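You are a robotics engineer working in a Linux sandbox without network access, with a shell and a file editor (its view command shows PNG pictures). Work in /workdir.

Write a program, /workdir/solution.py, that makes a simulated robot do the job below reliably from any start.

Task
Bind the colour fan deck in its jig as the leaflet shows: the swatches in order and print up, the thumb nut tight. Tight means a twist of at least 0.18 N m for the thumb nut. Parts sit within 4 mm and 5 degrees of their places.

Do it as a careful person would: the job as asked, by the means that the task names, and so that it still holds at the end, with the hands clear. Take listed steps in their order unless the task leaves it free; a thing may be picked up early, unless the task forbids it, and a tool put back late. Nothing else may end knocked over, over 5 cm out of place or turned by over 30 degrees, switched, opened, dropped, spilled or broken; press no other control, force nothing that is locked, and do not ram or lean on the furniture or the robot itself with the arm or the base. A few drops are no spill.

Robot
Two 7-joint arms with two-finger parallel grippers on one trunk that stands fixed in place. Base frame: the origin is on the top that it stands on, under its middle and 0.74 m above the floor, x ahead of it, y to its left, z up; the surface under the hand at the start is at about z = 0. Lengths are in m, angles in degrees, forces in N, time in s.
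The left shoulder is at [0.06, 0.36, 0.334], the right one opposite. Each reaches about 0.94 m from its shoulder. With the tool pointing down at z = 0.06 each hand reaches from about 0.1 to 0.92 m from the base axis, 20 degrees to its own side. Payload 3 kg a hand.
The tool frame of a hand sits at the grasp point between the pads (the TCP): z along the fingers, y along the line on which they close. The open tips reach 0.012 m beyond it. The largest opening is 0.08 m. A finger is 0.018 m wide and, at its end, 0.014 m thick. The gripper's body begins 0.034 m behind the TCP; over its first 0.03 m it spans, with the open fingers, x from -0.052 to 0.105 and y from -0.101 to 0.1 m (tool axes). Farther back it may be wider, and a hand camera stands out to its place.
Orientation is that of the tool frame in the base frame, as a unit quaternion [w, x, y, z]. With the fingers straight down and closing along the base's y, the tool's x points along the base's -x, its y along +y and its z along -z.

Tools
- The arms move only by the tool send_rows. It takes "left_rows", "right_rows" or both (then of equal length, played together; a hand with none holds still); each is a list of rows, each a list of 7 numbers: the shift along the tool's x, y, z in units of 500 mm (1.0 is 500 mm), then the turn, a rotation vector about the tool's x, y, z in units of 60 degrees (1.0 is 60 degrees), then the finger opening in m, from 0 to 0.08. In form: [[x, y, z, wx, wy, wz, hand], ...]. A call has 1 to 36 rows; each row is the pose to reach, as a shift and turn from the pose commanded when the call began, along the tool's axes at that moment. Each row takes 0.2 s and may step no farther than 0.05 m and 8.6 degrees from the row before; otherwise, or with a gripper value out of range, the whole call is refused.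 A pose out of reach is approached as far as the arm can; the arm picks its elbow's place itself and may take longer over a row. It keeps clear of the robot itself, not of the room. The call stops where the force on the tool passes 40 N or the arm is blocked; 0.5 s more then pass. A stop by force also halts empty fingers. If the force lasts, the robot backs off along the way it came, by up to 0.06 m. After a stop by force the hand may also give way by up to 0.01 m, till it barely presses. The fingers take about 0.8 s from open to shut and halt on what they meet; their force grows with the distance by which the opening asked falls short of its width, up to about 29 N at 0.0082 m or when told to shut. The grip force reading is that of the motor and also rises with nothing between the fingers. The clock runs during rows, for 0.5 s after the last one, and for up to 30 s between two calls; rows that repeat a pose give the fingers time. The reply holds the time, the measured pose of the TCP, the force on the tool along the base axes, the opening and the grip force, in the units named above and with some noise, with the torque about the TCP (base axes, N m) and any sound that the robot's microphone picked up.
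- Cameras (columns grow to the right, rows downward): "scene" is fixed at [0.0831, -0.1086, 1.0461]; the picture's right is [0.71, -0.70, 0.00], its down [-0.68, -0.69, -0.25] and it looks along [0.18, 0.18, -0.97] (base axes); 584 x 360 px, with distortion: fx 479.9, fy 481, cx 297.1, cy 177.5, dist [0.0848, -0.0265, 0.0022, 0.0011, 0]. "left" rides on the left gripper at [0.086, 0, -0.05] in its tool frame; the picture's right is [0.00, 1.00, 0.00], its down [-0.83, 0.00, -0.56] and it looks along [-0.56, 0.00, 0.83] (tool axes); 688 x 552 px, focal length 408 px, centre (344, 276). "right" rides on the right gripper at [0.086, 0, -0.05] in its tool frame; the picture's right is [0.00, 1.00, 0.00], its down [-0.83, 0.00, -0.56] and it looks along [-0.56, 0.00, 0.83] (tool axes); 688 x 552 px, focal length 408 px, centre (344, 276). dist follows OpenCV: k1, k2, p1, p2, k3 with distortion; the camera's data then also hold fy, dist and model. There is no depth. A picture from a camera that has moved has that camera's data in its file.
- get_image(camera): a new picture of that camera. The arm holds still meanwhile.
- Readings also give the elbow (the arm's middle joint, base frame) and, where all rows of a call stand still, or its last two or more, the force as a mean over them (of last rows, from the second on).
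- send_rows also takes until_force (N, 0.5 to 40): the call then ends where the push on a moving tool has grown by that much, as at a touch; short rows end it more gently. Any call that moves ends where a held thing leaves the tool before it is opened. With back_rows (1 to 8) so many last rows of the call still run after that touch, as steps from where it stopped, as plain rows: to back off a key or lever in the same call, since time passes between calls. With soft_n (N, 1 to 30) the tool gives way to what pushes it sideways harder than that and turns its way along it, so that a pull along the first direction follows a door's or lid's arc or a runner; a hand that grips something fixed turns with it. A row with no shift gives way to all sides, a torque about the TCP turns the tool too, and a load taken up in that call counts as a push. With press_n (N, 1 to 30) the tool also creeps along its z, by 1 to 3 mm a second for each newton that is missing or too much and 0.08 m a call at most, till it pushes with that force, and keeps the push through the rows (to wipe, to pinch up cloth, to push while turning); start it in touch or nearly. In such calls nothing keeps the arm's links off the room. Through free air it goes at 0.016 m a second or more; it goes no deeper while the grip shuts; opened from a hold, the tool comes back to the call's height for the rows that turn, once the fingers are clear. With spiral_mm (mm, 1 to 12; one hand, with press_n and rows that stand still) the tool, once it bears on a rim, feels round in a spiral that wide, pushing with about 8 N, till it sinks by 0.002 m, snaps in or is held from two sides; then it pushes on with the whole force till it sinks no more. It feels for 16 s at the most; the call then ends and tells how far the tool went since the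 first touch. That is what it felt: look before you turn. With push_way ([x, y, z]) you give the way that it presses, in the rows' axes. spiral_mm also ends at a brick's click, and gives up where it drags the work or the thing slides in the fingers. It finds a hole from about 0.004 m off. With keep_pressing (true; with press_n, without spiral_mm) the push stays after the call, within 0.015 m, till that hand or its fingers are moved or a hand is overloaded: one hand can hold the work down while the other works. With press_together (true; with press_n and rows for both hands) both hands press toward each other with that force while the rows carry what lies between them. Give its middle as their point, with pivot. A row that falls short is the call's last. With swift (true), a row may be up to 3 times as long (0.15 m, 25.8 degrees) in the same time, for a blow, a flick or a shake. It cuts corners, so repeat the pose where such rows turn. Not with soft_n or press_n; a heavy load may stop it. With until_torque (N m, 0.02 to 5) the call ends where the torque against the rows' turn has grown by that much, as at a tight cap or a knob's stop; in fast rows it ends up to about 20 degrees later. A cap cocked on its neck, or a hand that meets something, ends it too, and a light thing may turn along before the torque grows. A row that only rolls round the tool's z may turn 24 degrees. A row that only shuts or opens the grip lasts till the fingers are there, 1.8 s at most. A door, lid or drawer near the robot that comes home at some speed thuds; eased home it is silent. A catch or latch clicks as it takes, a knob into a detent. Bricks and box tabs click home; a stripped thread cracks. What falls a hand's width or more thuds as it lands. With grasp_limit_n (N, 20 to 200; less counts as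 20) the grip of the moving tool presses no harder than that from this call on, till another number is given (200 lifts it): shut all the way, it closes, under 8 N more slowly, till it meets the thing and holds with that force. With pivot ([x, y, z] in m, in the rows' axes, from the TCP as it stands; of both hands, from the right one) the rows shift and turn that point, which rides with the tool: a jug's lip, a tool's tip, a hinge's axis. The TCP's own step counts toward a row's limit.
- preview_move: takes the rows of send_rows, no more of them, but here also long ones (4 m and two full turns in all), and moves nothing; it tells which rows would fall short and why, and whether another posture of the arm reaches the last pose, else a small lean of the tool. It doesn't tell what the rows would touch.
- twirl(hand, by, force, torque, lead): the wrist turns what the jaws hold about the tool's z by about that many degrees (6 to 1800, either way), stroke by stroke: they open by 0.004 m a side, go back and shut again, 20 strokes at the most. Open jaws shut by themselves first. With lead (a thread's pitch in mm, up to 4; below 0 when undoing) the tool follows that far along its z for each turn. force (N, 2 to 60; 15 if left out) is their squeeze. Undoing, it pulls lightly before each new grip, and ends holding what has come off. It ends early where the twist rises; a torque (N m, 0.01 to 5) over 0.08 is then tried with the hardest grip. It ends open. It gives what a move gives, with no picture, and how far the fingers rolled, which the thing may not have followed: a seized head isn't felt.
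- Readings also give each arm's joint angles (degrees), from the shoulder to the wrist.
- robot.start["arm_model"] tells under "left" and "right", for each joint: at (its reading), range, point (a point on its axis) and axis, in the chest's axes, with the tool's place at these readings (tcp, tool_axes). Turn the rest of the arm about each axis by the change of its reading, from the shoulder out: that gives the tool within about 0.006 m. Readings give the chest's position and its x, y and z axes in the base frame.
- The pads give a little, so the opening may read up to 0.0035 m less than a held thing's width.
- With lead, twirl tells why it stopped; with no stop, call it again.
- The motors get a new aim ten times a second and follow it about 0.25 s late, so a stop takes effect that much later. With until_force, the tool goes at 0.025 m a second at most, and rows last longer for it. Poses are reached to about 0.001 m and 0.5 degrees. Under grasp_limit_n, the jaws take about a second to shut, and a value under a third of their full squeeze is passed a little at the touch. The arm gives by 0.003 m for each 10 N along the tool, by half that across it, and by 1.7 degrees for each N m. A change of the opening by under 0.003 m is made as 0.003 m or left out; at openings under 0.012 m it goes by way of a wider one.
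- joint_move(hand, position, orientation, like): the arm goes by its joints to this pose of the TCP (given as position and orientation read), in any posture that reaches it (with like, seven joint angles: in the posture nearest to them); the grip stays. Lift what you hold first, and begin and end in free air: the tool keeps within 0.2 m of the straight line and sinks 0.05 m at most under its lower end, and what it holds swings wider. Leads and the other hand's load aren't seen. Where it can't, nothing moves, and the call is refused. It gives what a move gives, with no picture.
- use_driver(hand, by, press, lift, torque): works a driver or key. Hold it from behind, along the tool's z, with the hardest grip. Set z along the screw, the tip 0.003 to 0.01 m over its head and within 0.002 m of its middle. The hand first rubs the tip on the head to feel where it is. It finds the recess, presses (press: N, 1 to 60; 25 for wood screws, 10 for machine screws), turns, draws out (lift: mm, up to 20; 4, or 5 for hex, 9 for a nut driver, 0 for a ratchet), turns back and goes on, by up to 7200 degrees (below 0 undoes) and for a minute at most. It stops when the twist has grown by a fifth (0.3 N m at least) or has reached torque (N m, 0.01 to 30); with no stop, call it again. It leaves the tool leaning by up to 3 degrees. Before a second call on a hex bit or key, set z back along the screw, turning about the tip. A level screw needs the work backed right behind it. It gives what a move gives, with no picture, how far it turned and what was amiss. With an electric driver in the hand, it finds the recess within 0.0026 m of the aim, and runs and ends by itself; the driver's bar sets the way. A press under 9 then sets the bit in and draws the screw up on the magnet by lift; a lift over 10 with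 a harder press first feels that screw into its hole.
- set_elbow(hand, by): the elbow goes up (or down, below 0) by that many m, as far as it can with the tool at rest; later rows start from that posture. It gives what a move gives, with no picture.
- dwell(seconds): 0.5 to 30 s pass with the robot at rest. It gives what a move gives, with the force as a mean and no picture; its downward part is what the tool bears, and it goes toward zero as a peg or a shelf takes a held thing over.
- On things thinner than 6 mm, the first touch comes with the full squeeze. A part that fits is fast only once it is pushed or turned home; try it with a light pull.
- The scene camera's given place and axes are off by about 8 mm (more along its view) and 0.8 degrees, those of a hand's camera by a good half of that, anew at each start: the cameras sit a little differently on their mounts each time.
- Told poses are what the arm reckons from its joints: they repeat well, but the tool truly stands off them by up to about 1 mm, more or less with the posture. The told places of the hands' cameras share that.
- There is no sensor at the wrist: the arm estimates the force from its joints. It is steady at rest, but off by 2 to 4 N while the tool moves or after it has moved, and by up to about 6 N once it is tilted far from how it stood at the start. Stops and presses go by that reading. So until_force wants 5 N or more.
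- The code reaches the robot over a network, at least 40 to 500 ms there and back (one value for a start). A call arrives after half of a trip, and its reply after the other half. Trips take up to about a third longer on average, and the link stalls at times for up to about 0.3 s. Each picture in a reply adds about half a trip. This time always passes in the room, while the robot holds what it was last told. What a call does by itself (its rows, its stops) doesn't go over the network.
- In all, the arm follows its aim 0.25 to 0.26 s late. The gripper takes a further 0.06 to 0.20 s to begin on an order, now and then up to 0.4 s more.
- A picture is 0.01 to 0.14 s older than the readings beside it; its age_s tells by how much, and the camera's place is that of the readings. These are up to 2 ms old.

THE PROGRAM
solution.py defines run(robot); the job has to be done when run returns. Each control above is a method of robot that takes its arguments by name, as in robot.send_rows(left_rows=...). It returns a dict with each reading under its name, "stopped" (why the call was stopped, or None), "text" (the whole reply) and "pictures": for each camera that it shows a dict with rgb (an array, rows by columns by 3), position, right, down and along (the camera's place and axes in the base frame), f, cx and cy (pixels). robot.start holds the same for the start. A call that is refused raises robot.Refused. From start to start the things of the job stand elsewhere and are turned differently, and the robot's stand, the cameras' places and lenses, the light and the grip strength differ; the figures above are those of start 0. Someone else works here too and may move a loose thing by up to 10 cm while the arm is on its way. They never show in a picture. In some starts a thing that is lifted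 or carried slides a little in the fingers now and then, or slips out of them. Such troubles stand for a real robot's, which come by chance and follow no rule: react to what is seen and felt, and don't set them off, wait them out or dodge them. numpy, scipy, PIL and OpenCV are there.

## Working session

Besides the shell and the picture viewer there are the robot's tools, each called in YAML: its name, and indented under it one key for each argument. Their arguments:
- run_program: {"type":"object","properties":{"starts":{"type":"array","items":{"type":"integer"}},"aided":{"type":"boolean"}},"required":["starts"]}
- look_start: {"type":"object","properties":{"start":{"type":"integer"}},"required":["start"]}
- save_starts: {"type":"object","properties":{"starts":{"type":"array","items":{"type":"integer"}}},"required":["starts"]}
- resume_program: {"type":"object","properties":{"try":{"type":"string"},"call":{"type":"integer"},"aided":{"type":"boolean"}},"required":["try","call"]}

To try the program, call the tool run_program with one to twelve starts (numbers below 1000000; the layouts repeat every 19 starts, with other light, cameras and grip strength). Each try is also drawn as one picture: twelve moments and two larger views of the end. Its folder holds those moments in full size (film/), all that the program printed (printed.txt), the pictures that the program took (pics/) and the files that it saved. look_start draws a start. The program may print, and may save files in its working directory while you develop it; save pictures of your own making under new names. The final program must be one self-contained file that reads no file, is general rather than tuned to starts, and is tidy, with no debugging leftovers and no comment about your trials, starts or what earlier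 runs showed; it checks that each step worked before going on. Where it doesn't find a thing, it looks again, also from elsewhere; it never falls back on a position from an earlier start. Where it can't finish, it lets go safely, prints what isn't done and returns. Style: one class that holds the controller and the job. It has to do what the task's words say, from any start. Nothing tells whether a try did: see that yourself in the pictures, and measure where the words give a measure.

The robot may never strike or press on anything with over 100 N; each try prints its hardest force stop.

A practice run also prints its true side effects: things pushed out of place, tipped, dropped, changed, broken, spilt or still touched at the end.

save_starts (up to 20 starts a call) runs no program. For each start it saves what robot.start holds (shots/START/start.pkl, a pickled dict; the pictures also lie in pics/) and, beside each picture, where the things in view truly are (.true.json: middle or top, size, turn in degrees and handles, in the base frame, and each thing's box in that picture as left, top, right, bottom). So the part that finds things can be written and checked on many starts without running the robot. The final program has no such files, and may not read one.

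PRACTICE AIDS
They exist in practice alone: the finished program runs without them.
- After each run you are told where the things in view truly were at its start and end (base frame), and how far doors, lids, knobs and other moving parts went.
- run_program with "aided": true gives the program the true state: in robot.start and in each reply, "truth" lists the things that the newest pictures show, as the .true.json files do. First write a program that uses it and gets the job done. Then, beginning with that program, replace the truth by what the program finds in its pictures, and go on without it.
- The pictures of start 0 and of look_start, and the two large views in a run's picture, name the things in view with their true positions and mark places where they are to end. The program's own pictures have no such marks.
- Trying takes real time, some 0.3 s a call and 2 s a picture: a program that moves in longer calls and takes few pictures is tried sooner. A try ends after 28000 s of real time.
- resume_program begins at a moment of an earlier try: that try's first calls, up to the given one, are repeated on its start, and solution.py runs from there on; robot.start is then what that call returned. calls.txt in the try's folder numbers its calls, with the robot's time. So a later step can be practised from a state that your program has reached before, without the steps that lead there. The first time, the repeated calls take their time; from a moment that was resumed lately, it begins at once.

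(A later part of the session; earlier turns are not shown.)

```bash
cd /workdir/dev; sed -n 1,520p main.py
```

```text
"""Binds the colour fan deck in its jig: back cover, swatches, front cover, collar, thumb nut.

Poses are 4 x 4 matrices. A part's frame sits on its top face at the middle of its hole (or at
the foot of its post), z up out of the print, x toward the far end. The jig's frame sits on the
table under its middle, x pointing away from the label.
"""
from contextlib import suppress
from functools import cache
from itertools import islice, product
from types import SimpleNamespace

import cv2
import numpy as np
from numpy.linalg import inv, norm
from scipy import ndimage
from scipy.optimize import least_squares, linprog
from scipy.spatial.transform import Rotation

HANDS = ("left", "right")

# The parts in the leaflet's order: name, shape and colour (in a light that shows the table as WOOD).
PARTS = (
    ("back cover", "cover", (72, 69, 67)),
    ("purple swatch", "strip", (110, 72, 128)),
    ("blue swatch", "strip", (76, 92, 167)),
    ("teal swatch", "strip", (53, 130, 125)),
    ("green swatch", "strip", (106, 168, 80)),
    ("yellow swatch", "strip", (228, 188, 54)),
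    ("orange swatch", "strip", (207, 109, 49)),
    ("red swatch", "strip", (207, 74, 67)),
    ("pink swatch", "strip", (209, 130, 148)),
    ("front cover", "strip", (244, 230, 214)),
    ("spacer collar", "collar", (140, 135, 128)),
    ("thumb nut", "nut", (150, 105, 30)),
)
WOOD = np.array([160.0, 125.0, 90.0])
JIG_COLOUR = (100, 72, 52)

# Sizes in m.
NEAR_END, FAR_END, HALF_WIDTH = -0.015, 0.110, 0.020
MIDDLE = (NEAR_END + FAR_END) / 2
PLATE = (NEAR_END, FAR_END, -HALF_WIDTH, HALF_WIDTH)
POST_LENGTH, POST_WIDTH = 0.057, 0.008
THICKNESS = {"cover": 0.004, "strip": 0.004, "collar": 0.009, "nut": 0.013}
BALANCE = {"cover": 0.025, "strip": MIDDLE, "collar": 0.0, "nut": 0.0}
RINGS = {"collar": (0.0045, 0.0095), "nut": (0.0042, 0.0131)}
PRINT_BOX = (0.072, 0.103, -0.014, 0.014)
POST_CORNERS = tuple(product((-0.0045, 0.0045), (-0.0045, 0.0045), (0, POST_LENGTH)))
JIG_BOX = (-0.084, 0.084, -0.039, 0.039)
JIG_BED = (-0.0625, 0.0625, -0.014, 0.014)
JIG_LABEL = (-0.0835, -0.0745, -0.0222, 0.0222)
JIG_SCREWS = tuple(product((-0.076, 0.076), (-0.031, 0.031)))
JIG_PINS = ((-0.048, 0.025, 0.028), (-0.048, -0.025, 0.028), (-0.0675, 0, 0.028),
            (0.0675, 0, 0.028), (0.045, 0.0255, 0.067), (0.045, -0.0255, 0.067))
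JIG_BASE_TOP, JIG_BED_TOP, SCREW_TOP, SCREW_RADIUS = 0.008, 0.018, 0.009, 0.0032
POST_TOP = JIG_BED_TOP + THICKNESS["cover"] + POST_LENGTH
BOARD_BOX = (-0.135, 0.135, -0.112, 0.112)
BOARD_RIBS = tuple((x - 0.005, x + 0.005, *BOARD_BOX[2:]) for x in (-0.118, -0.042, 0.042, 0.118))
BOARD_SLOTS = tuple(product((-0.08, 0.08), (-0.075, 0, 0.075), [0]))
BOARD_TOP, RIB_TOP, SWATCH_TOP = 0.005, 0.014, 0.018
FINGERTIP = 0.012

WORKSPACE = (-0.02, 0.69, -0.66, 0.90)
CELL, GRAIN = 0.005, 0.00125
NEAREST_LEAFLET, LEAFLET_SLOPE = 0.455, 0.58
CLUTTER_TOP = 0.053
BLOCKED, REGRASP = 4.0, 6.0
CARRY_HEIGHT = 0.112
SWING_ROOM = 0.045
THREAD_PITCH, THREAD_LEAD_IN = 1.25, 0.0045
NUT_TORQUE, PROOF_TORQUE = 0.3, 0.2
READY, PARKED = (25.0, -20, 0, 130, 0, 70, 0), (-20.0, -25, 0, 70, 0, 110, 0)

# Offsets (mm) at which a part is offered to the post in turn; the camera is least sure along its own side.
PROBES = ((0, 0), (1.4, 0), (-1.4, 0), (0, 0), (2.8, 0), (-2.8, 0),
          *product((0.7, -0.7, 2.1, -2.1), (1.2, -1.2)), (4, 0), (-4, 0), (0, 2.4), (0, -2.4))

# How far a pose may be from its guess: mm along and degrees about its own axes.
FLAT = (30, 30, 0.1, 0.1, 0.1, 20)
UNTILTED = (30, 30, 10, 0.02, 0.02, 20)
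LOOSE = (30, 30, 10, 8, 8, 20)
FIXED = (3, 3, 0.05, 0.02, 0.02, 0.5)


class Setback(Exception):
    """A step did not work; the part has to be found and taken again."""


class OutOfReach(Setback):
    """An arm does not get to a pose; nothing has been disturbed."""


def frame(at=(0, 0, 0), yaw=0.0, pitch=0.0, roll=0.0):
    pose = np.eye(4)
    pose[:3, :3] = Rotation.from_euler("ZYX", [yaw, pitch, roll], degrees=True).as_matrix()
    pose[:3, 3] = at
    return pose


def downward(at, yaw=0.0, lean=0.0):
    """A tool pose with the fingers down and the camera on the -x side; lean < 0 raises the camera."""
    return frame(at, yaw, 180 - lean)


def nudge(change):
    """The small motion given as mm along and degrees about three axes."""
    pose = np.eye(4)
    pose[:3, :3] = cv2.Rodrigues(np.radians(change[3:]))[0]
    pose[:3, 3] = np.divide(change[:3], 1000)
    return pose


def overturned(pose):
    """A plate's pose with its faces swapped."""
    return pose @ frame((0, 0, -THICKNESS["strip"]), roll=180)


def raised(pose, by):
    return frame((0, 0, by)) @ pose


def carry(pose, points):
    return np.asarray(points) @ pose[:3, :3].T + pose[:3, 3]


def yaw_of(pose):
    return np.degrees(np.arctan2(pose[1, 0], pose[0, 0]))


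def tilt_of(pose):
    return np.degrees(np.arccos(np.clip(pose[2, 2], -1, 1)))


def gap(first, second):
    """Distance (m) and angle (degrees) between two poses."""
    step = inv(first) @ second
    return norm(step[:3, 3]), np.degrees(Rotation.from_matrix(step[:3, :3]).magnitude())


def patch(box, z, rows, columns):
    """A grid of points on a level rectangle."""
    return np.array(list(product(np.linspace(*box[:2], rows), np.linspace(*box[2:], columns), [z])))


def spokes(count):
    angle = np.arange(count) * 2 * np.pi / count
    return np.c_[np.cos(angle), np.sin(angle), np.zeros(count)]


def within(x, y, box, margin=0.0):
    return (x > box[0] - margin) & (x < box[1] + margin) & (y > box[2] - margin) & (y < box[3] + margin)


def best_of(scored):
    return max(scored, key=lambda item: item[1])


def hue_gap(rgb, colour):
    """How far colours are apart, whatever their brightness."""
    rgb, colour = np.asarray(rgb, np.float32) + 1, np.asarray(colour, np.float32) + 1
    return norm(rgb / rgb.sum(-1, keepdims=True) - colour / colour.sum(), axis=-1)


class FanDeckBinder:
    """Controls the two arms and does the job."""

    def __init__(self, robot):
        self.robot = robot
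        self.reading = robot.start
        self.arm = {hand: {key: np.array(value) for key, value in robot.start["arm_model"][hand].items()}
                    for hand in HANDS}
        self.aim = {hand: self.tool(hand) for hand in HANDS}
        self.opening = dict.fromkeys(HANDS, 0.08)
        self.held = dict.fromkeys(HANDS)
        self.mount = {hand: inv(self.tool(hand)) @ self.told_camera(robot.start["pictures"][hand])
                      for hand in HANDS}
        self.mount_error = {hand: np.eye(4) for hand in HANDS}
        self.gain = dict.fromkeys(HANDS)
        self.parts = [SimpleNamespace(name=name, shape=shape, colour=colour, pose=None, in_hand=None, grasp=None,
                                      lettering=0.06, done=False) for name, shape, colour in PARTS]
        self.jig = SimpleNamespace(name="jig", shape="jig", colour=JIG_COLOUR, pose=None, done=True)
        self.jig_seen_by = {}
        self.post = np.array([-MIDDLE, 0.0])
        self.boards = []
        self.clutter = None
        self.frontier = np.full(round((WORKSPACE[3] - WORKSPACE[2]) / CELL), NEAREST_LEAFLET)
        self.random = np.random.default_rng(0)

    # ------------------------------------------------------------------ kinematics

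    def chain(self, hand, angles):
        """Joint points, joint axes and tool poses for rows of joint angles."""
        arm = self.arm[hand]
        turn = np.tile(np.eye(3), (len(angles), 1, 1))
        shift = np.tile(self.reading["chest position"], (len(angles), 1))
        points, axes = [], []
        for axis, point, angle in zip(arm["axis"], arm["point"], np.radians(angles - arm["at"]).T):
            cross = np.cross(np.eye(3), axis / norm(axis))
            points.append(turn @ point + shift)
            axes.append(turn @ axis)
            angle = angle[:, None, None]
            turn = turn @ (np.eye(3) + np.sin(angle) * cross + (1 - np.cos(angle)) * (cross @ cross))
            shift = points[-1] - turn @ point
        tools = np.tile(np.eye(4), (len(angles), 1, 1))
        tools[:, :3, :3] = turn @ Rotation.from_matrix(arm["tool_axes"].T).as_matrix()
        tools[:, :3, 3] = turn @ arm["tcp"] + shift
        return np.stack(points, 1), np.stack(axes, 1), tools

    def solve(self, hand, goals, angles, rounds):
        """Joint angles that reach the goals from the given ones, and whether each does."""
        low, high = self.arm[hand]["range"].T + [[1], [-1]]
        for _ in range(rounds):
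            points, axes, tools = self.chain(hand, angles)
            twist = Rotation.from_matrix(goals[:, :3, :3] @ tools[:, :3, :3].mT).as_rotvec()
            miss = np.c_[goals[:, :3, 3] - tools[:, :3, 3], 0.25 * twist]
            jacobian = np.concatenate([np.cross(axes, tools[:, None, :3, 3] - points), 0.25 * axes], 2)
            ease = np.clip(np.minimum(angles - low, high - angles) / 12, 0.05, 1)[..., None]
            step = ease * jacobian @ np.linalg.solve(
                jacobian.mT @ (ease * jacobian) + 1e-4 * np.eye(6), miss[..., None])
            step = np.degrees(step[..., 0])
            angles = np.clip(angles + step / np.maximum(1, abs(step).max(1, keepdims=True) / 25), low, high)
        return angles, norm(miss, axis=1) < 5e-4

    def balls(self, hand, angles):
        """The arm as balls: middles and radii; 0-1 are the shoulder, 9 and on the wrist and hand."""
        points, axes, tools = self.chain(hand, angles)
        shoulder, upper, elbow, wrist = (points[:, i] for i in (0, 2, 3, 4))
        forearm = wrist + axes[:, 4] * ((elbow - wrist) * axes[:, 4]).sum(1, keepdims=True)
        balls = [(shoulder + side * axes[:, 1], 0.075) for side in (-0.065, 0.065)]
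        balls += [(shoulder + part * (upper - shoulder), 0.06) for part in (0.4, 0.7)]
        balls += [(elbow + side * axes[:, 3], 0.065) for side in (-0.05, 0.05)]
        balls += [(forearm + part * (wrist - forearm), 0.06) for part in (0.25, 0.5, 0.75)]
        balls += [(wrist + side * axes[:, 5], 0.045) for side in (-0.06, 0.02)]
        on_tool = [((0, 0, z), 0.046) for z in (-0.13, -0.18, -0.23)]
        on_tool += [((0, y, -0.065), 0.03) for y in (-0.075, 0.075)]
        on_tool += [((0, 0, -0.08), 0.053), ((0.092, 0, -0.058), 0.02), ((0, 0, 0), FINGERTIP)]
        part = self.held[hand]
        if part is not None:
            on_tool += [(corner, 0.001) for corner in carry(part.in_hand, self.corners(part))]
        balls += [(tools[:, :3, :3] @ np.array(at) + tools[:, :3, 3], radius) for at, radius in on_tool]
        return np.stack([ball[0] for ball in balls], 1), np.array([ball[1] for ball in balls])

    def clearances(self, hand, angles, other_angles=None):
        """For each posture, the room to the robot itself, above the work and before the leaflets."""
        middles, radii = self.balls(hand, angles)
        x, y, z = np.moveaxis(middles, 2, 0)

        def column(at_x, at_y, radius, top):
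            return np.hypot(np.maximum(np.hypot(x - at_x, y - at_y) - radius, 0), np.maximum(z - top, 0)) - radii

        room = [column(0.02 - 0.24 * z, 0, 0.035, np.inf), column(-0.01, 0, 0.06, 0.125)]
        for arm, size in product(self.arm.values(), ((0.103, 0.16), (0.063, 0.334))):
            room.append(column(*arm["point"][0, :2], *size)[:, 7:])
        others = [(middles[:, :3], radii[:3], 9)]
        if other_angles is not None:
            others.append((*self.balls(self.other(hand), other_angles[None]), 0))
        for centres, sizes, first in others:
            apart = norm(middles[:, first:, None] - centres[:, None], axis=3)
            room.append((apart - sizes).min(2) - radii[first:])
        aside = np.arange(-6, 7) * 0.015
        front = (self.free_up_to(y[..., None] + aside) + (LEAFLET_SLOPE * z - x)[..., None]) * 0.86
        front = np.hypot(np.maximum(front, 0), aside).min(2) + np.minimum(front[..., 6], 0)
        ahead = np.minimum(front, WORKSPACE[1] - x) - radii
        return np.c_[np.concatenate(room, 1).min(1), (z - radii).min(1) - 0.092, ahead.min(1)]

    def free_up_to(self, y):
        """The x at which the leaflets, which lean away from the robot, stand on the table."""
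        return self.frontier[np.clip(np.int32((y - WORKSPACE[2]) / CELL), 0, len(self.frontier) - 1)]

    def postures(self, hand, lows, highs):
        """For pairs of a low and a high tool pose: the best posture at the high one, and its cost."""
        inward = 1 if hand == "right" else -1
        away = np.array(lows)[:, :2, 3] - self.arm[hand]["point"][0, :2]
        seeds = np.array([(-0.6 * swing, 10 - 0.4 * abs(swing), swing, 125, wrist, 45, roll)
                          for swing, wrist in ((0, 0), (60, 40), (-60, -40), (100, 100), (-100, -100))
                          for roll in (-150, -45, 60)])
        angles = np.tile(seeds, (len(lows), 1))
        angles[:, 0] += np.repeat(inward * np.degrees(np.arctan2(away[:, 1], away[:, 0])), len(seeds))
        low, high = self.arm[hand]["range"].T
        cost = np.zeros(len(angles))
        for goals, rounds, nearest in ((lows, 30, -0.025), (highs, 10, 0.0)):
            before = angles
            angles, reached = self.solve(hand, np.repeat(goals, len(seeds), 0), angles, rounds)
            spare = np.minimum(np.minimum(angles - low, high - angles).min(1), angles[:, 3] - 30)
            room, _, ahead = self.clearances(hand, angles).T
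            cost = np.maximum(cost, np.where(reached & (room > -0.015) & (ahead > nearest), 0, np.inf)
                              + np.maximum(0.015 - ahead, 0) / 0.015
                              + (np.maximum(16 - spare, 0) / 8) ** 2
                              + (np.maximum(0.025 - room, 0) / 0.015) ** 2
                              + (abs(angles[:, 2]) + abs(angles[:, 4])) / 120)
        cost += np.maximum(abs(angles - before).max(1) - 35, 0) / 10
        best = cost.reshape(len(lows), -1).argmin(1) + np.arange(len(lows)) * len(seeds)
        return angles[best], cost[best]

    # ---------------------------------------------------------------------- motion

    @staticmethod
    def other(hand):
        return HANDS[1 - HANDS.index(hand)]

    def tool(self, hand):
        pose = frame(self.reading[hand + "_position"])
        pose[:3, :3] = Rotation.from_quat(self.reading[hand + "_orientation"], scalar_first=True).as_matrix()
        return pose

    def joints(self, hand):
        return np.array(self.reading[hand + "_joint angles"])

    def check_hold(self, hand):
        part = self.held[hand]
        if part is None:
            return
        part.pose = self.tool(hand) @ part.in_hand
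        if abs(self.reading[hand + "_opening"] - part.grasp.width) > 0.004:
            self.held[hand] = None
            raise Setback(f"the {part.name} is not between the fingers")

    def row(self, hand, pose):
        step = inv(self.aim[hand]) @ pose
        turn = Rotation.from_matrix(step[:3, :3]).as_rotvec(degrees=True)
        return np.r_[step[:3, 3] / 0.5, turn / 60]

    def in_reach(self, hand, *poses):
        rows = [[*self.row(hand, pose).tolist(), self.opening[hand]] for pose in poses]
        return "fall short" not in self.robot.preview_move(**{hand + "_rows": rows})["text"]

    def move(self, hand, goal, stride=0.03, rest=1, **options):
        """Moves the tool in a straight line. Returns False where something stopped it."""
        start, whole = self.aim[hand], self.row(hand, goal)
        length, angle = gap(start, goal)
        count = int(np.clip(np.ceil(max(length / stride, angle / 8)), 1, 36 - rest))
        shares = np.minimum(np.arange(1, count + rest + 1) / count, 1)
        rows = [[*(whole * share).tolist(), self.opening[hand]] for share in shares]
        self.reading = self.robot.send_rows(**{hand + "_rows": rows}, **options)
        self.aim[hand] = goal
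        if self.reading["stopped"] and length > 1e-4:
            share = (self.tool(hand) - start)[:3, 3] @ (goal - start)[:3, 3] / length ** 2
            self.aim[hand] = start @ nudge(whole * share * np.repeat([500, 60], 3))
        off, turned = gap(self.aim[hand], self.tool(hand))
        if off > 0.004 or turned > 2:
            self.aim[hand] = self.tool(hand)
        self.check_hold(hand)
        return not self.reading["stopped"] and off <= 0.004

    def settle(self, hand, goal):
        """Moves the tool and takes out what it is left short."""
        self.move(hand, goal, 0.015, rest=2)
        for _ in range(3):
            miss = (goal - self.tool(hand))[:3, 3]
            if norm(miss) < 0.0011:
                break
            self.aim[hand] = frame(-0.5 * miss) @ self.aim[hand]
            self.move(hand, goal, rest=2)

    def set_fingers(self, hand, opening):
        self.opening[hand] = float(opening)
        self.move(hand, self.aim[hand], rest=3)

    def let_go(self, hand):
        part, self.held[hand] = self.held[hand], None
        self.set_fingers(hand, part.grasp.width + 0.012)

    def rise(self, hand):
        """Lifts the hand and what it holds straight up until they are above the work."""
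        lack = -self.clearances(hand, self.joints(hand)[None])[0, 1]
        if lack > 0:
            self.move(hand, raised(self.aim[hand], lack + 0.01), 0.02)

    def find_way(self, hand, goal):
        """Postures that lead to the goal clear of the robot, the work, the leaflets and the wall."""
        start, beside = self.joints(hand), self.joints(self.other(hand))
        needed = np.minimum(self.clearances(hand, np.array([start, goal]), beside).min(0), (SWING_ROOM, 0.004, 0.035))
        shares = np.linspace(0, 1, 16)[:, None]
        low, high = self.arm[hand]["range"].T
        best = (np.inf, None)
        for spread, count in ((0, 1), (8, 80), (20, 200), (45, 500)):
            vias = start + (goal - start) * self.random.uniform(0.25, 0.75, (count, 1, 1))
            vias = np.clip(vias + self.random.normal(0, spread, (count, 1, 7)), low + 1, high - 1)
            ways = np.concatenate([start + (vias - start) * shares, vias + (goal - vias) * shares], 1)
            room = self.clearances(hand, ways.reshape(-1, 7), beside).reshape(count, -1, 3)
            lack = np.maximum(needed - 0.004 - room.min(1), 0).max(1)
            pick = np.argmin(1e6 * lack + norm(np.diff(ways, axis=1), axis=2).sum(1))
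            if lack[pick] < best[0]:
                best = (lack[pick], [vias[pick, 0], goal] if spread else [goal])
            if best[0] == 0:
                break
        if best[0] > 0.008:
            raise OutOfReach(f"there is no clear way for the {hand} arm")
        return best[1]

    def swing(self, hand, goal):
        """Turns the joints evenly to a posture, in pieces that are nearly straight."""
        start = self.joints(hand)
        way = self.chain(hand, np.linspace(start, goal, 9))[2][:, :3, 3]
        bulge = norm(way - np.linspace(way[0], way[-1], 9), axis=1).max()
        pieces = 1 + int(max(abs(goal - start)[:6].max() / 70, np.sqrt(bulge / 0.1)))
        for angles in np.linspace(start, goal, pieces + 1)[1:]:
            before, pose = self.tool(hand), self.chain(hand, angles[None])[2][0]
            quaternion = Rotation.from_matrix(pose[:3, :3]).as_quat(scalar_first=True)
            self.reading = self.robot.joint_move(hand=hand, position=pose[:3, 3].tolist(),
                                                 orientation=quaternion.tolist(), like=angles.tolist())
            arrived = not self.reading["stopped"] and gap(pose, self.tool(hand))[0] < 0.006
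            self.aim[hand] = pose if arrived else self.tool(hand)
            self.check_hold(hand)
            if self.reading["stopped"]:
                back = (before - self.aim[hand])[:3, 3]
                self.move(hand, frame(back * 0.04 / max(norm(back), 0.04)) @ self.aim[hand], 0.005)
                raise Setback(f"the {hand} arm was stopped on its way")

    def roomy(self, hand, angles):
        """The nearest posture toward the table's middle that leaves room for a swing of the arm."""
        pose = self.chain(hand, angles[None])[2][0]
        goals = np.array([frame(share * (0.4 - pose[0, 3], -pose[1, 3], 0)) @ pose
                          for share in np.linspace(0, 0.6, 9)[:, None]])
        options, reached = self.solve(hand, goals, np.tile(angles, (len(goals), 1)), 15)
        room, _, ahead = self.clearances(hand, options, self.joints(self.other(hand))).T
        return options[np.argmax(np.minimum(room, SWING_ROOM) + (reached & (ahead >= min(ahead[0], 0))))]

    def glide(self, hand, angles):
        """Moves the tool straight to where a posture has it."""
        pose = self.chain(hand, angles[None])[2][0]
        if gap(pose, self.tool(hand))[0] > 0.008 and not self.move(hand, pose, 0.02):
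            raise OutOfReach(f"the {hand} arm stops short")

    def travel(self, hand, goal):
        """Takes the arm through free air to a posture, if need be by way of its ready one."""
        if abs(goal - self.joints(hand)).max() < 1:
            return
        self.rise(hand)
        with suppress(OutOfReach):
            self.glide(hand, self.roomy(hand, self.joints(hand)))
        for stops in ([goal], [np.array(READY), goal]):
            with suppress(self.robot.Refused, OutOfReach):
                for stop in stops:
                    for corner in self.find_way(hand, self.roomy(hand, stop)):
                        self.swing(hand, corner)
                break
        else:
            raise OutOfReach(f"the {hand} arm finds no way")
        self.glide(hand, goal)

    def park(self, hand, beside=None):
        """Raises an arm out of the way, turned aside where the other arm's posture needs that."""
        now = self.joints(hand)
        options = np.array([(turn, *PARKED[1:]) for turn in (PARKED[0], 0, -45, 20, -70, 40)])
        if abs(now - PARKED)[1:].max() < 15:
            options = np.r_[[now], options]
        room = self.clearances(hand, options, beside)[:, 0]
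        self.travel(hand, options[np.argmax(room > min(room.max() - 0.004, SWING_ROOM))])

    def go_above(self, hand, lows, highs, penalties=0.0):
        """Goes to the easiest of the high poses from which its low one is in reach; returns which."""
        angles, cost = self.postures(hand, lows, highs)
        cost = cost + penalties + abs(angles - self.joints(hand)).max(1) / 300
        for pick in np.argsort(cost)[:min(4, np.isfinite(cost).sum())]:
            with suppress(OutOfReach):
                self.park(self.other(hand), angles[pick])
                self.travel(hand, angles[pick])
                if lows is highs or self.in_reach(hand, highs[pick], lows[pick]):
                    return pick
        raise OutOfReach(f"the {hand} arm does not reach")

    # ---------------------------------------------------------------------- cameras

    @staticmethod
    def told_camera(picture):
        pose = frame(picture["position"])
        pose[:3, :3] = Rotation.from_matrix(np.c_[picture["right"], picture["down"], picture["along"]]).as_matrix()
        return pose

    def camera(self, view):
        return view.told @ self.mount_error[view.hand]

    def project(self, view, points, camera=None):
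        local = carry(inv(self.camera(view) if camera is None else camera), points)
        return local[..., :2] / np.maximum(local[..., 2:], 0.005) * view.focal + view.centre

    @staticmethod
    def sample(image, pixels):
        values = cv2.remap(image, np.float32(pixels).reshape(len(pixels), -1, 2), None, cv2.INTER_LINEAR)
        return values.reshape(pixels.shape[:-1] + image.shape[2:])

    def blot(self, mask, view, points, border=7):
        """Clears the mask where the body with these corners is seen."""
        pixels = np.clip(self.project(view, points), -9000, 9000)
        hull = cv2.convexHull(np.int32(pixels.round()))
        cv2.fillConvexPoly(mask, hull, 0)
        cv2.polylines(mask, [hull], True, 0, border)

    def look(self, hand):
        """Takes a picture, balanced so that the table has the colour WOOD."""
        picture = self.robot.get_image(camera=hand)["pictures"][hand]
        told = self.told_camera(picture)
        view = SimpleNamespace(hand=hand, told=told, tool=told @ inv(self.mount[hand]), focal=picture["f"],
                               centre=np.array([picture["cx"], picture["cy"]]), rgb=np.float32(picture["rgb"]),
                               opening=self.reading[hand + "_opening"])
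        view.clear = np.zeros(view.rgb.shape[:2], np.float32)
        view.clear[5:-5, 5:-5] = 1
        for side in (-1, 1):
            finger = [(x, side * (view.opening / 2 + y), z) for x in (-0.0105, 0.0105)
                      for y, z in ((0, 0.008), (0.015, 0.008), (0, -0.034), (0.03, -0.034))]
            self.blot(view.clear, view, carry(view.tool, finger))
        if self.gain[hand] is None:
            seen = view.rgb[::4, ::4].reshape(-1, 3)
            wood = WOOD
            for tolerance in (0.06, 0.03, 0.02):
                wood = np.median(seen[hue_gap(seen, wood) < tolerance], 0)
            self.gain[hand] = np.float32(WOOD / wood)
        view.rgb *= self.gain[hand]
        return view

    def look_at(self, hand, point, distance, yaws=(0,), leans=(-34,)):
        """Takes a picture of a point from whichever of the given sides is easiest."""
        poses = [downward((0, 0, 0), yaw, lean) for lean in leans for yaw in yaws]
        poses = [frame(point - carry(pose @ self.mount[hand], (0, -0.1 * distance, distance))) @ pose
                 for pose in poses]
        self.go_above(hand, poses, poses)
        if self.held[hand] is None:
            self.opening[hand] = 0.08
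        self.move(hand, self.aim[hand])
```

```bash
cd /workdir/dev; sed -n 520,1060p main.py
```

```text
        self.move(hand, self.aim[hand])
        return self.look(hand)

    def top_view(self, view, z, step, box=WORKSPACE):
        """The picture laid onto a level plane: colours, where they are valid, and the points."""
        x, y = np.meshgrid(np.arange(*box[:2], step), np.arange(*box[2:], step), indexing="ij")
        points = np.stack([x, y, np.full_like(x, z)], -1)
        pixels = self.project(view, points)
        valid = self.sample(view.clear, pixels) > 0.99
        crop = (ndimage.find_objects(np.uint8(valid)) or [np.s_[:2, :2]])[0]
        return self.sample(cv2.GaussianBlur(view.rgb, (0, 0), 0.8), pixels[crop]), valid[crop], points[crop]

    # ----------------------------------------------------------------- fitting poses

    @staticmethod
    def corners(thing):
        if thing.shape == "jig":
            return np.array(list(product(JIG_BOX[:2], JIG_BOX[2:], (0, JIG_BED_TOP))))
        if thing.shape in RINGS:
            rim = spokes(8) * RINGS[thing.shape][1]
            return np.r_[rim, rim - (0, 0, THICKNESS[thing.shape])]
        return np.array(list(product((NEAR_END, FAR_END), (-HALF_WIDTH, HALF_WIDTH), (-THICKNESS["strip"], 0))))

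    @staticmethod
    def outline(shape, eye):
        """A shape as seen from the eye: edge points, directions out of its face, points on the face."""
        def rectangle(box, top, bottom, out):
            for axis, end in product((0, 1), (0, 1)):
                normal = np.eye(3)[axis] * (2 * end - 1)
                first, last = box[2 - 2 * axis:4 - 2 * axis]
                points = np.empty((int(np.clip((last - first) / 0.002, 6, 32)), 3))
                points[:, axis] = box[2 * axis + end]
                points[:, 1 - axis] = np.linspace(first + 0.002, last - 0.002, len(points))
                points[:, 2] = bottom if (eye - points[0])[axis] * normal[axis] > 0 else top
                yield points, np.tile(out * normal, (len(points), 1))

        def circle(middle, radius, out, count):
            return middle + radius * spokes(count), out * spokes(count)

        if shape == "jig":
            edges = [circle((x, y, SCREW_TOP), SCREW_RADIUS, -1, 12) for x, y in JIG_SCREWS]
            edges += rectangle(JIG_LABEL, JIG_BASE_TOP, JIG_BASE_TOP, -1)
            face = patch((-0.068, 0.068, -0.034, 0.034), JIG_BASE_TOP, 30, 2)
        elif shape in RINGS:
            inner, outer = RINGS[shape]
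            edges = [circle(0, inner, -1, 32), circle(0, outer, 1, 32)]
            face = spokes(24) * (inner + outer) / 2
        else:
            near, far = (0, -THICKNESS[shape])[::1 if eye[2] > 0 else -1]
            edges = list(rectangle(PLATE, near, far, 1))
            face = patch((NEAR_END + 0.004, FAR_END - 0.004, -0.016, 0.016), near, 24, 5)
        return np.concatenate([edge[0] for edge in edges]), np.concatenate([edge[1] for edge in edges]), face

    def visible(self, thing, view):
        """Where in the picture nothing known stands before the thing."""
        mask = view.clear.copy()
        held = self.held[view.hand]
        if held is not None and held is not thing:
            self.blot(mask, view, carry(view.tool @ held.in_hand, self.corners(held)))
        if thing.shape == "jig":
            for part in self.parts:
                if part is not held and part.pose is not None and (part.done or part.shape == "cover"):
                    self.blot(mask, view, carry(part.pose, self.corners(part)))
        elif thing.done and thing.shape != "cover":
            post = carry(self.parts[0].pose, POST_CORNERS)
            self.blot(mask, view, np.maximum(post, (-1, -1, thing.pose[2, 3])), 1)
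        return mask

    def find_edges(self, thing, pose, view, mask, reach):
        """Looks across each expected edge for the place where the face's colour ends."""
        points, outward, face = self.outline(thing.shape, (inv(pose) @ self.camera(view))[:3, 3])
        face = self.project(view, carry(pose, face))
        face = face[self.sample(mask, face) > 0.99]
        pixels = self.project(view, carry(pose, points))
        shown = self.sample(mask, pixels) > 0.99
        if len(face) < 4 or not shown.any():
            return None
        points, outward, pixels = points[shown], outward[shown], pixels[shown]
        along = self.project(view, carry(pose, points + 1e-4 * np.cross(outward, (0, 0, 1)))) - pixels
        along /= norm(along, axis=1, keepdims=True)
        across = along[:, ::-1] * (1, -1)
        out = self.project(view, carry(pose, points + 1e-4 * outward)) - pixels
        across *= np.sign((out * across).sum(1, keepdims=True))

        colours = self.sample(view.rgb, face)
        if thing.shape == "strip":
            colours = colours[hue_gap(colours, thing.colour) < 0.6 * hue_gap(WOOD, thing.colour)]
            if len(colours) < 4:
                return None
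        colour = np.median(colours, 0)
        offsets = np.arange(-reach - 5, reach + 5.1, 0.5)
        lines = pixels[:, None] + across[:, None] * offsets[:, None]
        change = np.mean([self.sample(view.rgb, lines + side * along[:, None]) for side in (-1.5, 0, 1.5)], 0) - colour
        if thing.shape == "strip":
            # Shading changes only the brightness, so the side faces count with the top.
            change -= 0.85 * (change @ colour)[..., None] * colour / (colour @ colour)
        change = norm(change, axis=2)
        slope = 2 * ndimage.gaussian_filter1d(change, 2, axis=1, order=1)
        peaks = (slope >= np.roll(slope, 1, 1)) & (slope > np.roll(slope, -1, 1)) & (abs(offsets) <= reach)
        merit = peaks * (self.sample(mask, lines) > 0.99) * slope / (1 + (np.roll(change, 7, 1) / 20) ** 2)
        merit /= 1 + (offsets / (1.5 * reach)) ** 2
        best, rows = np.clip(merit.argmax(1), 1, len(offsets) - 2), np.arange(len(points))
        before, peak, after = (slope[rows, best + k] for k in (-1, 0, 1))
        offset = offsets[best] + 0.25 * (before - after) / np.minimum(before - 2 * peak + after, -1e-6)
        found = merit[rows, best] > 1.2
        return SimpleNamespace(view=view, points=points[found], across=across[found], expected=len(points),
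                               pixels=(pixels + across * offset[:, None])[found])

    def misfit(self, edges, pose, camera=None):
        """How many pixels each found edge lies from where the pose puts it."""
        return ((self.project(edges.view, carry(pose, edges.points), camera) - edges.pixels) * edges.across).sum(1)

    def fit(self, thing, guess, views, spread, reaches=(12, 6, 3), about=None):
        """Fits a thing's edges to pictures. Returns its pose and the share of edges that agree."""
        masks = [self.visible(thing, view) for view in views]
        about, change = guess if about is None else about, np.zeros(6)
        offset = inv(about) @ guess

        def errors(trial):
            pose = about @ nudge(trial) @ offset
            return np.concatenate([self.misfit(edges, pose) for edges in found] + [trial / spread])

        for reach in reaches:
            found = [self.find_edges(thing, about @ nudge(change) @ offset, view, mask, reach)
                     for view, mask in zip(views, masks)]
            found = [edges for edges in found if edges is not None]
            if sum(len(edges.points) for edges in found) < 16:
                return guess, 0.0
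            change = self.minimise(errors, change, reach / 5)
        agreeing = (abs(errors(change)[:-6]) < 1.2).sum()
        return about @ nudge(change) @ offset, agreeing / sum(edges.expected for edges in found)

    @staticmethod
    def minimise(errors, values, scale):
        """Least squares that discounts stray edges; the last errors are one prior for each value."""
        def loss(squares):
            rho = np.array([np.log1p(squares), 1 / (1 + squares), np.zeros_like(squares)])
            rho[0, -len(values):], rho[1, -len(values):] = squares[-len(values):], 1
            return rho

        return least_squares(errors, values, loss=loss, f_scale=scale, max_nfev=20, ftol=1e-4).x

    def calibrate(self, hand):
        """Finds how the camera really sits on the hand, by circling over a swatch on its ribs."""
        swatches = [part for part in self.parts[1:9] if part.pose is not None]
        foot = self.arm[hand]["point"][0, :2]
        swatches.sort(key=lambda part: abs(norm(self.middle(part)[:2] - foot) - 0.52)
                      + abs(self.middle(part)[0] - 0.32))
        for part in swatches[:4]:
            stations = [downward(self.middle(part) + (0, y, z), yaw) for y, z, yaw in
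                        ((0, 0.2, 0), (0, 0.095, -80), (0.05, 0.095, 0), (-0.05, 0.095, 0), (0, 0.095, 80))]
            try:
                self.go_above(hand, stations[2:3], stations[:1])
            except Setback:
                continue
            views = []
            for station in stations:
                if self.in_reach(hand, station):
                    self.move(hand, station, rest=2)
                    views.append(self.look(hand))
            if len(views) >= 4 and self.fit_mount(part, views):
                return
            self.mount_error[hand] = np.eye(4)
        raise Setback(f"the {hand} camera could not be calibrated")

    def fit_mount(self, part, views):
        """Fits the camera's seat and a level swatch together. Returns whether the pictures agree."""
        guess = self.fit(part, self.spot(part, views[0])[0], views[:1], FLAT)[0]
        guess = frame((*guess[:2, 3], SWATCH_TOP), yaw_of(guess))
        values, spread = np.zeros(12), (4, 4, 4, 0.5, 0.5, 0.5, 30, 30, 0.05, 0.02, 0.02, 20)

        def errors(trial):
            mount, pose = nudge(trial[:6]), guess @ nudge(trial[6:])
            return np.concatenate([self.misfit(edges, pose, edges.view.told @ mount) for edges in found]
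                                  + [trial / spread])

        for reach in (36, 18, 8, 3):
            found = [self.find_edges(part, guess @ nudge(values[6:]), view, view.clear, reach) for view in views]
            found = [edges for edges in found if edges is not None]
            values = self.minimise(errors, values, reach / 5)
            self.mount_error[views[0].hand] = nudge(values[:6])
        return (abs(errors(values)) < 1.2).sum() > 78 * len(views)

    # ---------------------------------------------------------------- finding things

    @staticmethod
    def middle(part):
        return carry(part.pose, (MIDDLE if part.shape in ("strip", "cover") else 0, 0, 0))

    @staticmethod
    def likeness(thing, rgb):
        """From 1 where a colour is the thing's to 0 where it is not."""
        light = rgb.sum(-1) / sum(thing.colour)
        off = hue_gap(rgb, thing.colour)
        if thing.shape == "jig":
            return np.clip((1.5 - light) / 0.3, 0, 1) * np.clip((0.08 - off) / 0.03, 0, 1)
        if thing.shape == "cover":
            return np.clip((1.6 - light) / 0.4, 0, 1) * np.clip((0.075 - off) / 0.04, 0, 1)
        rivals = [WOOD, JIG_COLOUR] + [colour for _, _, colour in PARTS[1:10] if colour != thing.colour]
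        rival = np.min([hue_gap(rgb, colour) for colour in rivals], 0)
        return np.clip(0.5 + (rival - off) / 0.04, 0, 1) * np.clip((light - 0.4) / 0.15, 0, 1)

    @staticmethod
    def match(evidence, points, step, pattern, radius, yaws, allowed=1):
        """Slides and turns a pattern over a map; returns the best pose and its score, 1 at most."""
        axis = np.arange(-int(radius / step), int(radius / step) + 1) * step
        x, y = np.meshgrid(axis, axis, indexing="ij")
        best = (np.eye(4), -np.inf)
        for yaw in yaws:
            cos, sin = np.cos(np.radians(yaw)), np.sin(np.radians(yaw))
            kernel = np.float32(pattern(x * cos + y * sin, y * cos - x * sin))
            scores = allowed * cv2.filter2D(np.float32(evidence), -1, kernel / abs(kernel).sum(),
                                            borderType=cv2.BORDER_CONSTANT)
            if scores.max() > best[1]:
                best = (frame(points[np.unravel_index(scores.argmax(), scores.shape)], yaw), scores.max())
        return best

    def colours(self, view, pose, points):
        """The colours seen at those of a thing's points that are in view."""
        pixels = self.project(view, carry(pose, points))
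        return self.sample(view.rgb, pixels)[self.sample(view.clear, pixels) > 0.99]

    def facing(self, view, pose):
        """The plate's pose with the face toward the camera on top, and how squarely its own top is seen."""
        eye = (inv(pose) @ self.camera(view))[:3, 3] - (MIDDLE, 0, 0)
        return pose if eye[2] > 0 else overturned(pose), eye[2] / norm(eye)

    def lettering(self, view, pose, mask):
        """The contrast of fine strokes where a plate in this pose has its lettering; NaN if out of sight."""
        pose, squareness = self.facing(view, pose)
        pixels = self.project(view, carry(pose, patch(PRINT_BOX, 0, 62, 56))).reshape(62, 56, 2)
        shown = self.sample(mask, pixels) > 0.99
        if shown.mean() < 0.2 or abs(squareness) < 0.3:
            return np.nan
        light = ndimage.gaussian_filter(np.log(self.sample(view.rgb, pixels).mean(2) + 20), 1)
        return np.percentile(abs(light - ndimage.median_filter(light, (15, 5)))[shown], 85)

    def print_on_top(self, part, pose, views):
        """Whether the pictures agree that the plate's print is where this pose has it."""
        votes = 0.0
        for view in views:
            contrast = self.lettering(view, pose, view.clear)
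            if np.isfinite(contrast):
                part.lettering = max(part.lettering, min(contrast, 0.2))
                votes += self.facing(view, pose)[1] * np.sign(contrast - 0.3 * part.lettering)
        return votes >= 0

    def right_way_round(self, part, pose, views):
        """Of a plate's pose and the one turned end for end, the one with the hole or post in place."""
        trials = (pose, pose @ frame((2 * MIDDLE, 0, 0), 180))

        def post(trial, view):
            mask = view.clear.copy()
            for either in trials:
                self.blot(mask, view, carry(either, POST_CORNERS))
            axis = carry(trial, np.linspace((0, 0, 0.02), (0, 0, POST_LENGTH - 0.003), 18))
            aside = np.cross(trial[:3, 2], axis[0] - self.camera(view)[:3, 3])
            left, middle, right = (self.sample(view.rgb, self.project(view, axis + side * aside / norm(aside)))
                                   for side in (-0.007, 0, 0.007))
            ridge = np.median(np.minimum(norm(middle - left, axis=1), norm(middle - right, axis=1)))
            return np.nan_to_num(self.lettering(view, trial, mask) - 0.1) + min(ridge, 50) / 400

        def hole(trial, view):
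            trial = self.facing(view, trial)[0]
            inside, around = (self.colours(view, trial, spokes(16) * radius) for radius in (0.0022, 0.009))
            if len(around) < 16:
                return 0.0
            face = np.median(around, 0)
            return np.percentile(norm(inside - face, axis=1), 25) - np.percentile(norm(around - face, axis=1), 85)
< truncated lines 270-289 >
...rame((-MIDDLE, 0, 0)), score

    def spot_jig(self, view):
        """Poses, with scores, of the dark boards that have the jig's screws and label."""
        def fittings(x, y):
            screws = sum(np.hypot(x - a, y - b) < SCREW_RADIUS for a, b in JIG_SCREWS)
            bright, rim = 3.0 * screws + within(x, y, JIG_LABEL), within(x, y, JIG_BOX) & (abs(x) > 0.066)
            return bright - rim * bright.sum() / rim.sum()

        for pose, score in islice(self.blobs(self.jig, view, JIG_BASE_TOP, JIG_BOX), 3):
            if score < 0.25:
                return
            rgb, valid, points = self.top_view(view, JIG_BASE_TOP, 0.001, self.around(pose[:3, 3], 0.12))
            yaws = [yaw_of(pose) + half + turn for half in (0, 180) for turn in range(-8, 9)]
            pose = self.match(np.minimum(rgb[..., 2], 160) * valid, points, 0.001, fittings, 0.094, yaws,
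                              norm(points - pose[:3, 3], axis=2) < 0.025)[0]
            pose, share = best_of(self.fit(self.jig, pose @ frame((0, 0, -JIG_BASE_TOP), half), [view],
                                           (5, 5, 5, 0.1, 0.1, 1), (3, 2)) for half in (0, 180))
            if share > 0.6:
                yield frame((*pose[:2, 3], 0), yaw_of(pose)), share + score

    @staticmethod
    def around(point, radius):
        return point[0] - radius, point[0] + radius, point[1] - radius, point[1] + radius

    def spot_rings(self, part, view, z, box=WORKSPACE):
        """Rough poses of what looks like this ring, with scores: a dark hole in an even, round face."""
        inner, outer = RINGS[part.shape]
        rgb, valid, points = self.top_view(view, z, 0.001, box)
        light = np.log(rgb.mean(-1) + 10)
        pit = ndimage.gaussian_filter(light, 5) - ndimage.gaussian_filter(light, 2)
        pits = (pit == ndimage.maximum_filter(pit, 9)) & (pit > 0.08) & (ndimage.minimum_filter(valid, 15) > 0)
        found = []
        for point in points[pits & (points[..., 0] < self.free_up_to(points[..., 1]) + 0.04)]:
            hole, face, inside, outside = (self.sample(view.rgb, self.project(view, point + spokes(24) * radius))
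                                           for radius in (inner / 3, (inner + outer) / 2, outer - 0.002, outer + 0.003))
            colour = np.median(face, 0)
            depth = 1 - hole.mean() / (np.percentile(face.mean(1), 15) + 1)
            uneven = np.percentile(norm(np.r_[face, inside] - colour, axis=1), 80) / norm(colour + 1)
            rim = np.percentile(hue_gap(outside, colour) + 0.15 * (1 - outside.mean(1) / colour.mean()).clip(0), 25)
            # Glare on the metal washes its hue out.
            strange = (colour.max() < 240) * hue_gap(colour, part.colour) / (hue_gap(colour, WOOD) + 0.01)
            score = np.clip([depth / 0.4, rim / 0.04, 1.5 - uneven / 0.3, 2 - strange], 0, 1).prod()
            if score > 0.5:
                pose, share = self.fit(part, frame(point), [view], (3, 3, 1, 0.1, 0.1, 0.01), (4, 2))
                if score * share > 0.5:
                    found.append((pose, score * share))
        return found

    def sightings(self, thing, views):
        """Poses where the pictures show the thing, the most credible first."""
        found = []
        for view in views:
            if thing.shape in RINGS:
                found += self.spot_rings(thing, view, THICKNESS[thing.shape] + 0.002)
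                found += self.spot_rings(thing, view, self.seat(thing)[2, 3], self.around(self.jig.pose[:3, 3], 0.08))
            elif thing.shape == "jig":
                found += self.spot_jig(view)
            else:
                pose, score = self.spot(thing, view)
                if score > 0.35:
                    pose, share = self.fit(thing, pose, [view], FLAT, (8, 4, 3))
                    found.append((self.right_way_round(thing, pose, [view]), score * (0.5 + share)))
        if thing.shape in RINGS:
            found = [(pose, score + 0.3 * sum(other for at, other in found if gap(pose, at)[0] < 0.008))
                     for pose, score in found]
        poses = []
        for pose, score in sorted(found, key=lambda item: -item[1]):
            if all(gap(pose, kept)[0] > 0.015 for kept in poses):
                poses.append(pose)
        return poses

    def survey(self, shift=0.0):
        """Pictures of the whole table from above."""
        stations = (("right", 0.24, -0.08), ("right", 0.40, -0.36), ("right", 0.42, -0.10),
                    ("left", 0.24, 0.18), ("left", 0.42, 0.16), ("left", 0.36, 0.52))
        return [self.look_at(hand, np.array([x - shift, y + shift, 0]), 0.46) for hand, x, y in stations]

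    def note_places(self, views):
        """Notes where the plates and the jig are; the back cover may hide some of the jig."""
        for thing in [part for part in self.parts if part.shape not in RINGS] + [self.jig]:
            thing.pose = next(iter(self.sightings(thing, views)), None)

    def find_boards(self):
        """Places the two drying boards by the rows in which the strips lie on them."""
        strips = [frame(self.middle(part) * (1, 1, 0), yaw_of(part.pose))
                  for part in self.parts if part.shape == "strip" and part.pose is not None]

        def fits(board, strip):
            return max(0.012 - norm(carry(board, BOARD_SLOTS) - strip[:3, 3], axis=1).min(), 0)

        while strips and len(self.boards) < 2:
            self.boards.append(max((strip @ frame(slot) for strip in strips for slot in BOARD_SLOTS),
                                   key=lambda board: sum(fits(board, strip) for strip in strips)))
            strips = [strip for strip in strips if not fits(self.boards[-1], strip)]

    def map_clutter(self, views):
        """Maps where something foreign to the job stands, and the foot of the leaflets."""
        x, y = np.meshgrid(np.arange(*WORKSPACE[:2], CELL), np.arange(*WORKSPACE[2:], CELL), indexing="ij")
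        taken, seen = np.ones(x.shape, bool), np.zeros(x.shape, bool)
        for view in views:
            foreign = np.float32(hue_gap(cv2.GaussianBlur(view.rgb, (0, 0), 1.5), WOOD) > 0.06)
            for thing in [self.jig] + self.parts:
                if thing.pose is not None:
                    self.blot(foreign, view, carry(thing.pose, self.corners(thing)))
            foreign = ndimage.grey_closing(ndimage.grey_opening(foreign, 7), 9)
            for z in (0.005, 0.025):
                pixels = self.project(view, np.stack([x, y, np.full_like(x, z)], -1))
                valid = self.sample(view.clear, pixels) > 0.99
                taken &= ~valid | (self.sample(foreign, pixels) > 0.5)
                seen |= valid
        bulky = ndimage.uniform_filter(np.float32(taken & (x > NEAREST_LEAFLET)), 11) > 0.42
        self.frontier = ndimage.minimum_filter1d(np.where(bulky, x, WORKSPACE[1]).min(0), 7) - 0.012
        self.clutter = np.where(x < self.frontier, CLUTTER_TOP * ndimage.maximum_filter(taken & seen, 3),
                                (x - self.frontier) / LEAFLET_SLOPE)

    def by_handiness(self, point):
        return sorted(HANDS, key=lambda hand: abs(norm(point[:2] - self.arm[hand]["point"][0, :2]) - 0.52))

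    def views_of(self, point, distance, sides, count):
        """That many pictures of a point, from the first sides that the handier arm can look from."""
        for hand in self.by_handiness(point):
            views = []
            for yaws, leans in sides:
                with suppress(OutOfReach):
                    views.append(self.look_at(hand, point, distance, yaws, leans))
                if len(views) == count:
                    return views
        raise OutOfReach("neither camera gets a view")

    def silhouette(self, part, start, views):
        """The pose, however tilted, in which a plate best covers its colour in the pictures."""
        maps = [(2 * ndimage.grey_closing(self.likeness(part, view.rgb), 7) - 1) * view.clear for view in views]
        face = patch((NEAR_END - MIDDLE, FAR_END - MIDDLE, -HALF_WIDTH, HALF_WIDTH), 0, 24, 8) * (0.96, 0.88, 0)
        spread = np.array([0.02, 0.02, 0.015, 12, 25, 60])
        trials = self.random.normal((*carry(start, (MIDDLE, 0, 0.008)), yaw_of(start), 0, 0), spread, (6000, 6))
        for shrink in 0.5 * 0.72 ** np.arange(12):
            turns = Rotation.from_euler("ZYX", trials[:, 3:], degrees=True).as_matrix()
            points, score = trials[:, None, :3] + face @ turns.mT, 0
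            for view, evidence in zip(views, maps):
                sight = trials[:, :3] - self.camera(view)[:3, 3]
                far = norm(sight, axis=1)
                area = (abs((turns[:, :, 2] * sight).sum(1)) / far + 0.1) / far ** 2
                score += area * self.sample(evidence, self.project(view, points)).mean(1)
            best = trials[np.argsort(-score)[:60]]
            trials = np.r_[best, self.random.normal(np.repeat(best, 25, 0), shrink * spread)]
        return frame(best[0, :3], *best[0, 3:]) @ frame((-MIDDLE, 0, THICKNESS[part.shape] / 2))

    def measure(self, part, guess, views):
        """The part's pose from close pictures, or None where they do not show it near the guess."""
        if part.shape in RINGS:
            found = [item for view in views
                     for item in self.spot_rings(part, view, guess[2, 3], self.around(guess[:3, 3], 0.13))]
            if not found:
                return None
            start = max(found, key=lambda item: item[1] - 5 * gap(item[0], guess)[0])[0]
            pose, share = self.fit(part, start, views, (10, 10, 6, 2, 2, 0.1), (8, 6, 4, 3))
            return pose if share > 0.5 else None
        start, score = self.spot(part, views[-1], self.around(guess[:3, 3], 0.22))
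        if score < 0.05:
            return None
        pose, share = self.fit(part, start, views, LOOSE, (16, 8, 4, 3))
        if share < 0.9:
            tilted = self.silhouette(part, start, views)
            pose, share = best_of([(pose, share), self.fit(part, tilted, views, LOOSE, (16, 8, 4, 3))])
        if share < 0.5:
            return None
        pose = pose if pose[2, 2] > 0 else overturned(pose)
        lying = self.resting(part, pose, self.terrain(part))
        if gap(pose, lying)[0] < 0.004 and gap(pose, lying)[1] < 12:
            # Shadows look like the dark cover, so what it lies on tells its tilt better.
            lying, agreeing = self.fit(part, lying, views, UNTILTED, (8, 4, 3))
            pose = lying if agreeing > share - (0.15 if part.shape == "cover" else 0.03) else pose
        upper, under = (self.right_way_round(part, side, views) for side in (pose, overturned(pose)))
        return upper if self.print_on_top(part, upper, views) else under

    def inspect(self, part, guess):
        """Looks closely from two sides at where the part is thought to be. Returns whether it is there."""
        point = carry(guess, (0 if part.shape in RINGS else MIDDLE, 0, 0))
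        point[2] = min(point[2], 0.03)
        sides = [((yaw, 0.6 * yaw), leans) for leans in ((-5, -15), (15, -50)) for yaw in (-70, 70, 180, -180, 0)]
        views = self.views_of(point, 0.23, sides, 2)
        pose = self.measure(part, guess, views)
        if pose is not None:
            part.pose = pose
        for other in self.parts:
            if other.shape == "strip" and other is not part and not other.done and other.pose is not None:
                if norm(self.middle(other) - point) < 0.11:
                    seen, share = self.fit(other, other.pose, views, LOOSE, (30, 16, 8, 4, 3))
                    other.pose = seen if share > 0.65 else other.pose
        return pose is not None

    def search(self, part):
        """Finds a part anew: where it was, around there, then all over the table."""
        def guesses():
            if part.pose is not None:
                with suppress(OutOfReach):
                    views = self.views_of(self.middle(part) * (1, 1, 0), 0.38, [((0, -40, 40), (-34, -20))], 1)
                    yield from self.sightings(part, views)[:2]
                yield part.pose
            for shift in (0.03, -0.04):
                yield from self.sightings(part, self.survey(shift))[:3]

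        for guess in guesses():
            with suppress(OutOfReach):
                if self.inspect(part, guess):
                    return
        part.pose = None
        raise Setback(f"the {part.name} is nowhere to be seen")

    # -------------------------------------------------------------- choosing a grasp

    def seat(self, part, hand=None):
        """Where the part belongs, as that hand has seen the jig."""
        top = JIG_BED_TOP + sum(THICKNESS[shape] for _, shape, _ in PARTS[:self.rank(part) + 1])
        return self.jig_seen_by.get(hand, self.jig.pose) @ frame((*self.post, top))

    @staticmethod
    def rank(part):
        return [name for name, _, _ in PARTS].index(part.name)

    def on_post(self, part):
        x, y, z = (inv(self.jig.pose) @ part.pose)[:3, 3]
        return (part.shape != "cover" and norm((x, y) - self.post) < 0.005
                and z - THICKNESS[part.shape] < POST_TOP - 0.001)

    def in_place(self, part, hand=None, tilt=3.5):
        """Whether the part's measured pose is the one it should end in."""
        off = inv(self.seat(part, hand)) @ part.pose
        turned = 0 if part.shape in RINGS else abs(yaw_of(off))
        return norm(off[:2, 3]) < 0.003 and abs(off[2, 3]) < 0.0038 and tilt_of(off) < tilt and turned < 3.5

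    @staticmethod
    def over(pose, grasp):
        """The tool pose that holds a part at carrying height over the given pose."""
        return raised(pose @ grasp, CARRY_HEIGHT - pose[2, 3] + FAR_END * max(-pose[2, 0], 0))

    @staticmethod
    def grasp(along, yaw, lean, width, depth, cost=0.0, direct=False, top=0.0, spare=0.008):
        """A way to hold a part, the fingertips so deep below its top; with a direct one it can be fitted."""
        tip = FINGERTIP * np.cos(np.radians(lean)) + 0.007 * abs(np.sin(np.radians(lean)))
        return SimpleNamespace(pose=downward((along, 0, top - depth + tip), yaw, lean), width=width, depth=depth,
                               opening=width + spare, lean=lean, cost=cost, direct=direct)

    def grasps(self, part):
        thickness = THICKNESS[part.shape]
        if part.shape in RINGS:
            return [self.grasp(0, yaw, lean, 2 * RINGS[part.shape][1], thickness - 0.0015, abs(lean) / 8, lean > -30)
                    for yaw in range(0, 360, 15) for lean in (0, 10, -18, -35)]
        by_edges = product((-0.004, 0.01, 0.027, 0.034, 0.042, 0.051, 0.06, 0.068, 0.085, 0.1), (0, 180),
                           (0, -10, -20, -35, 10, 20), (thickness + 0.003, thickness - 0.0006))
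        grasps = [self.grasp(along, yaw, lean, 2 * HALF_WIDTH, depth,
                             abs(along - 0.042) / 0.02 + (abs(lean) / 12 if depth > thickness else 1.5 + abs(lean) / 5),
```

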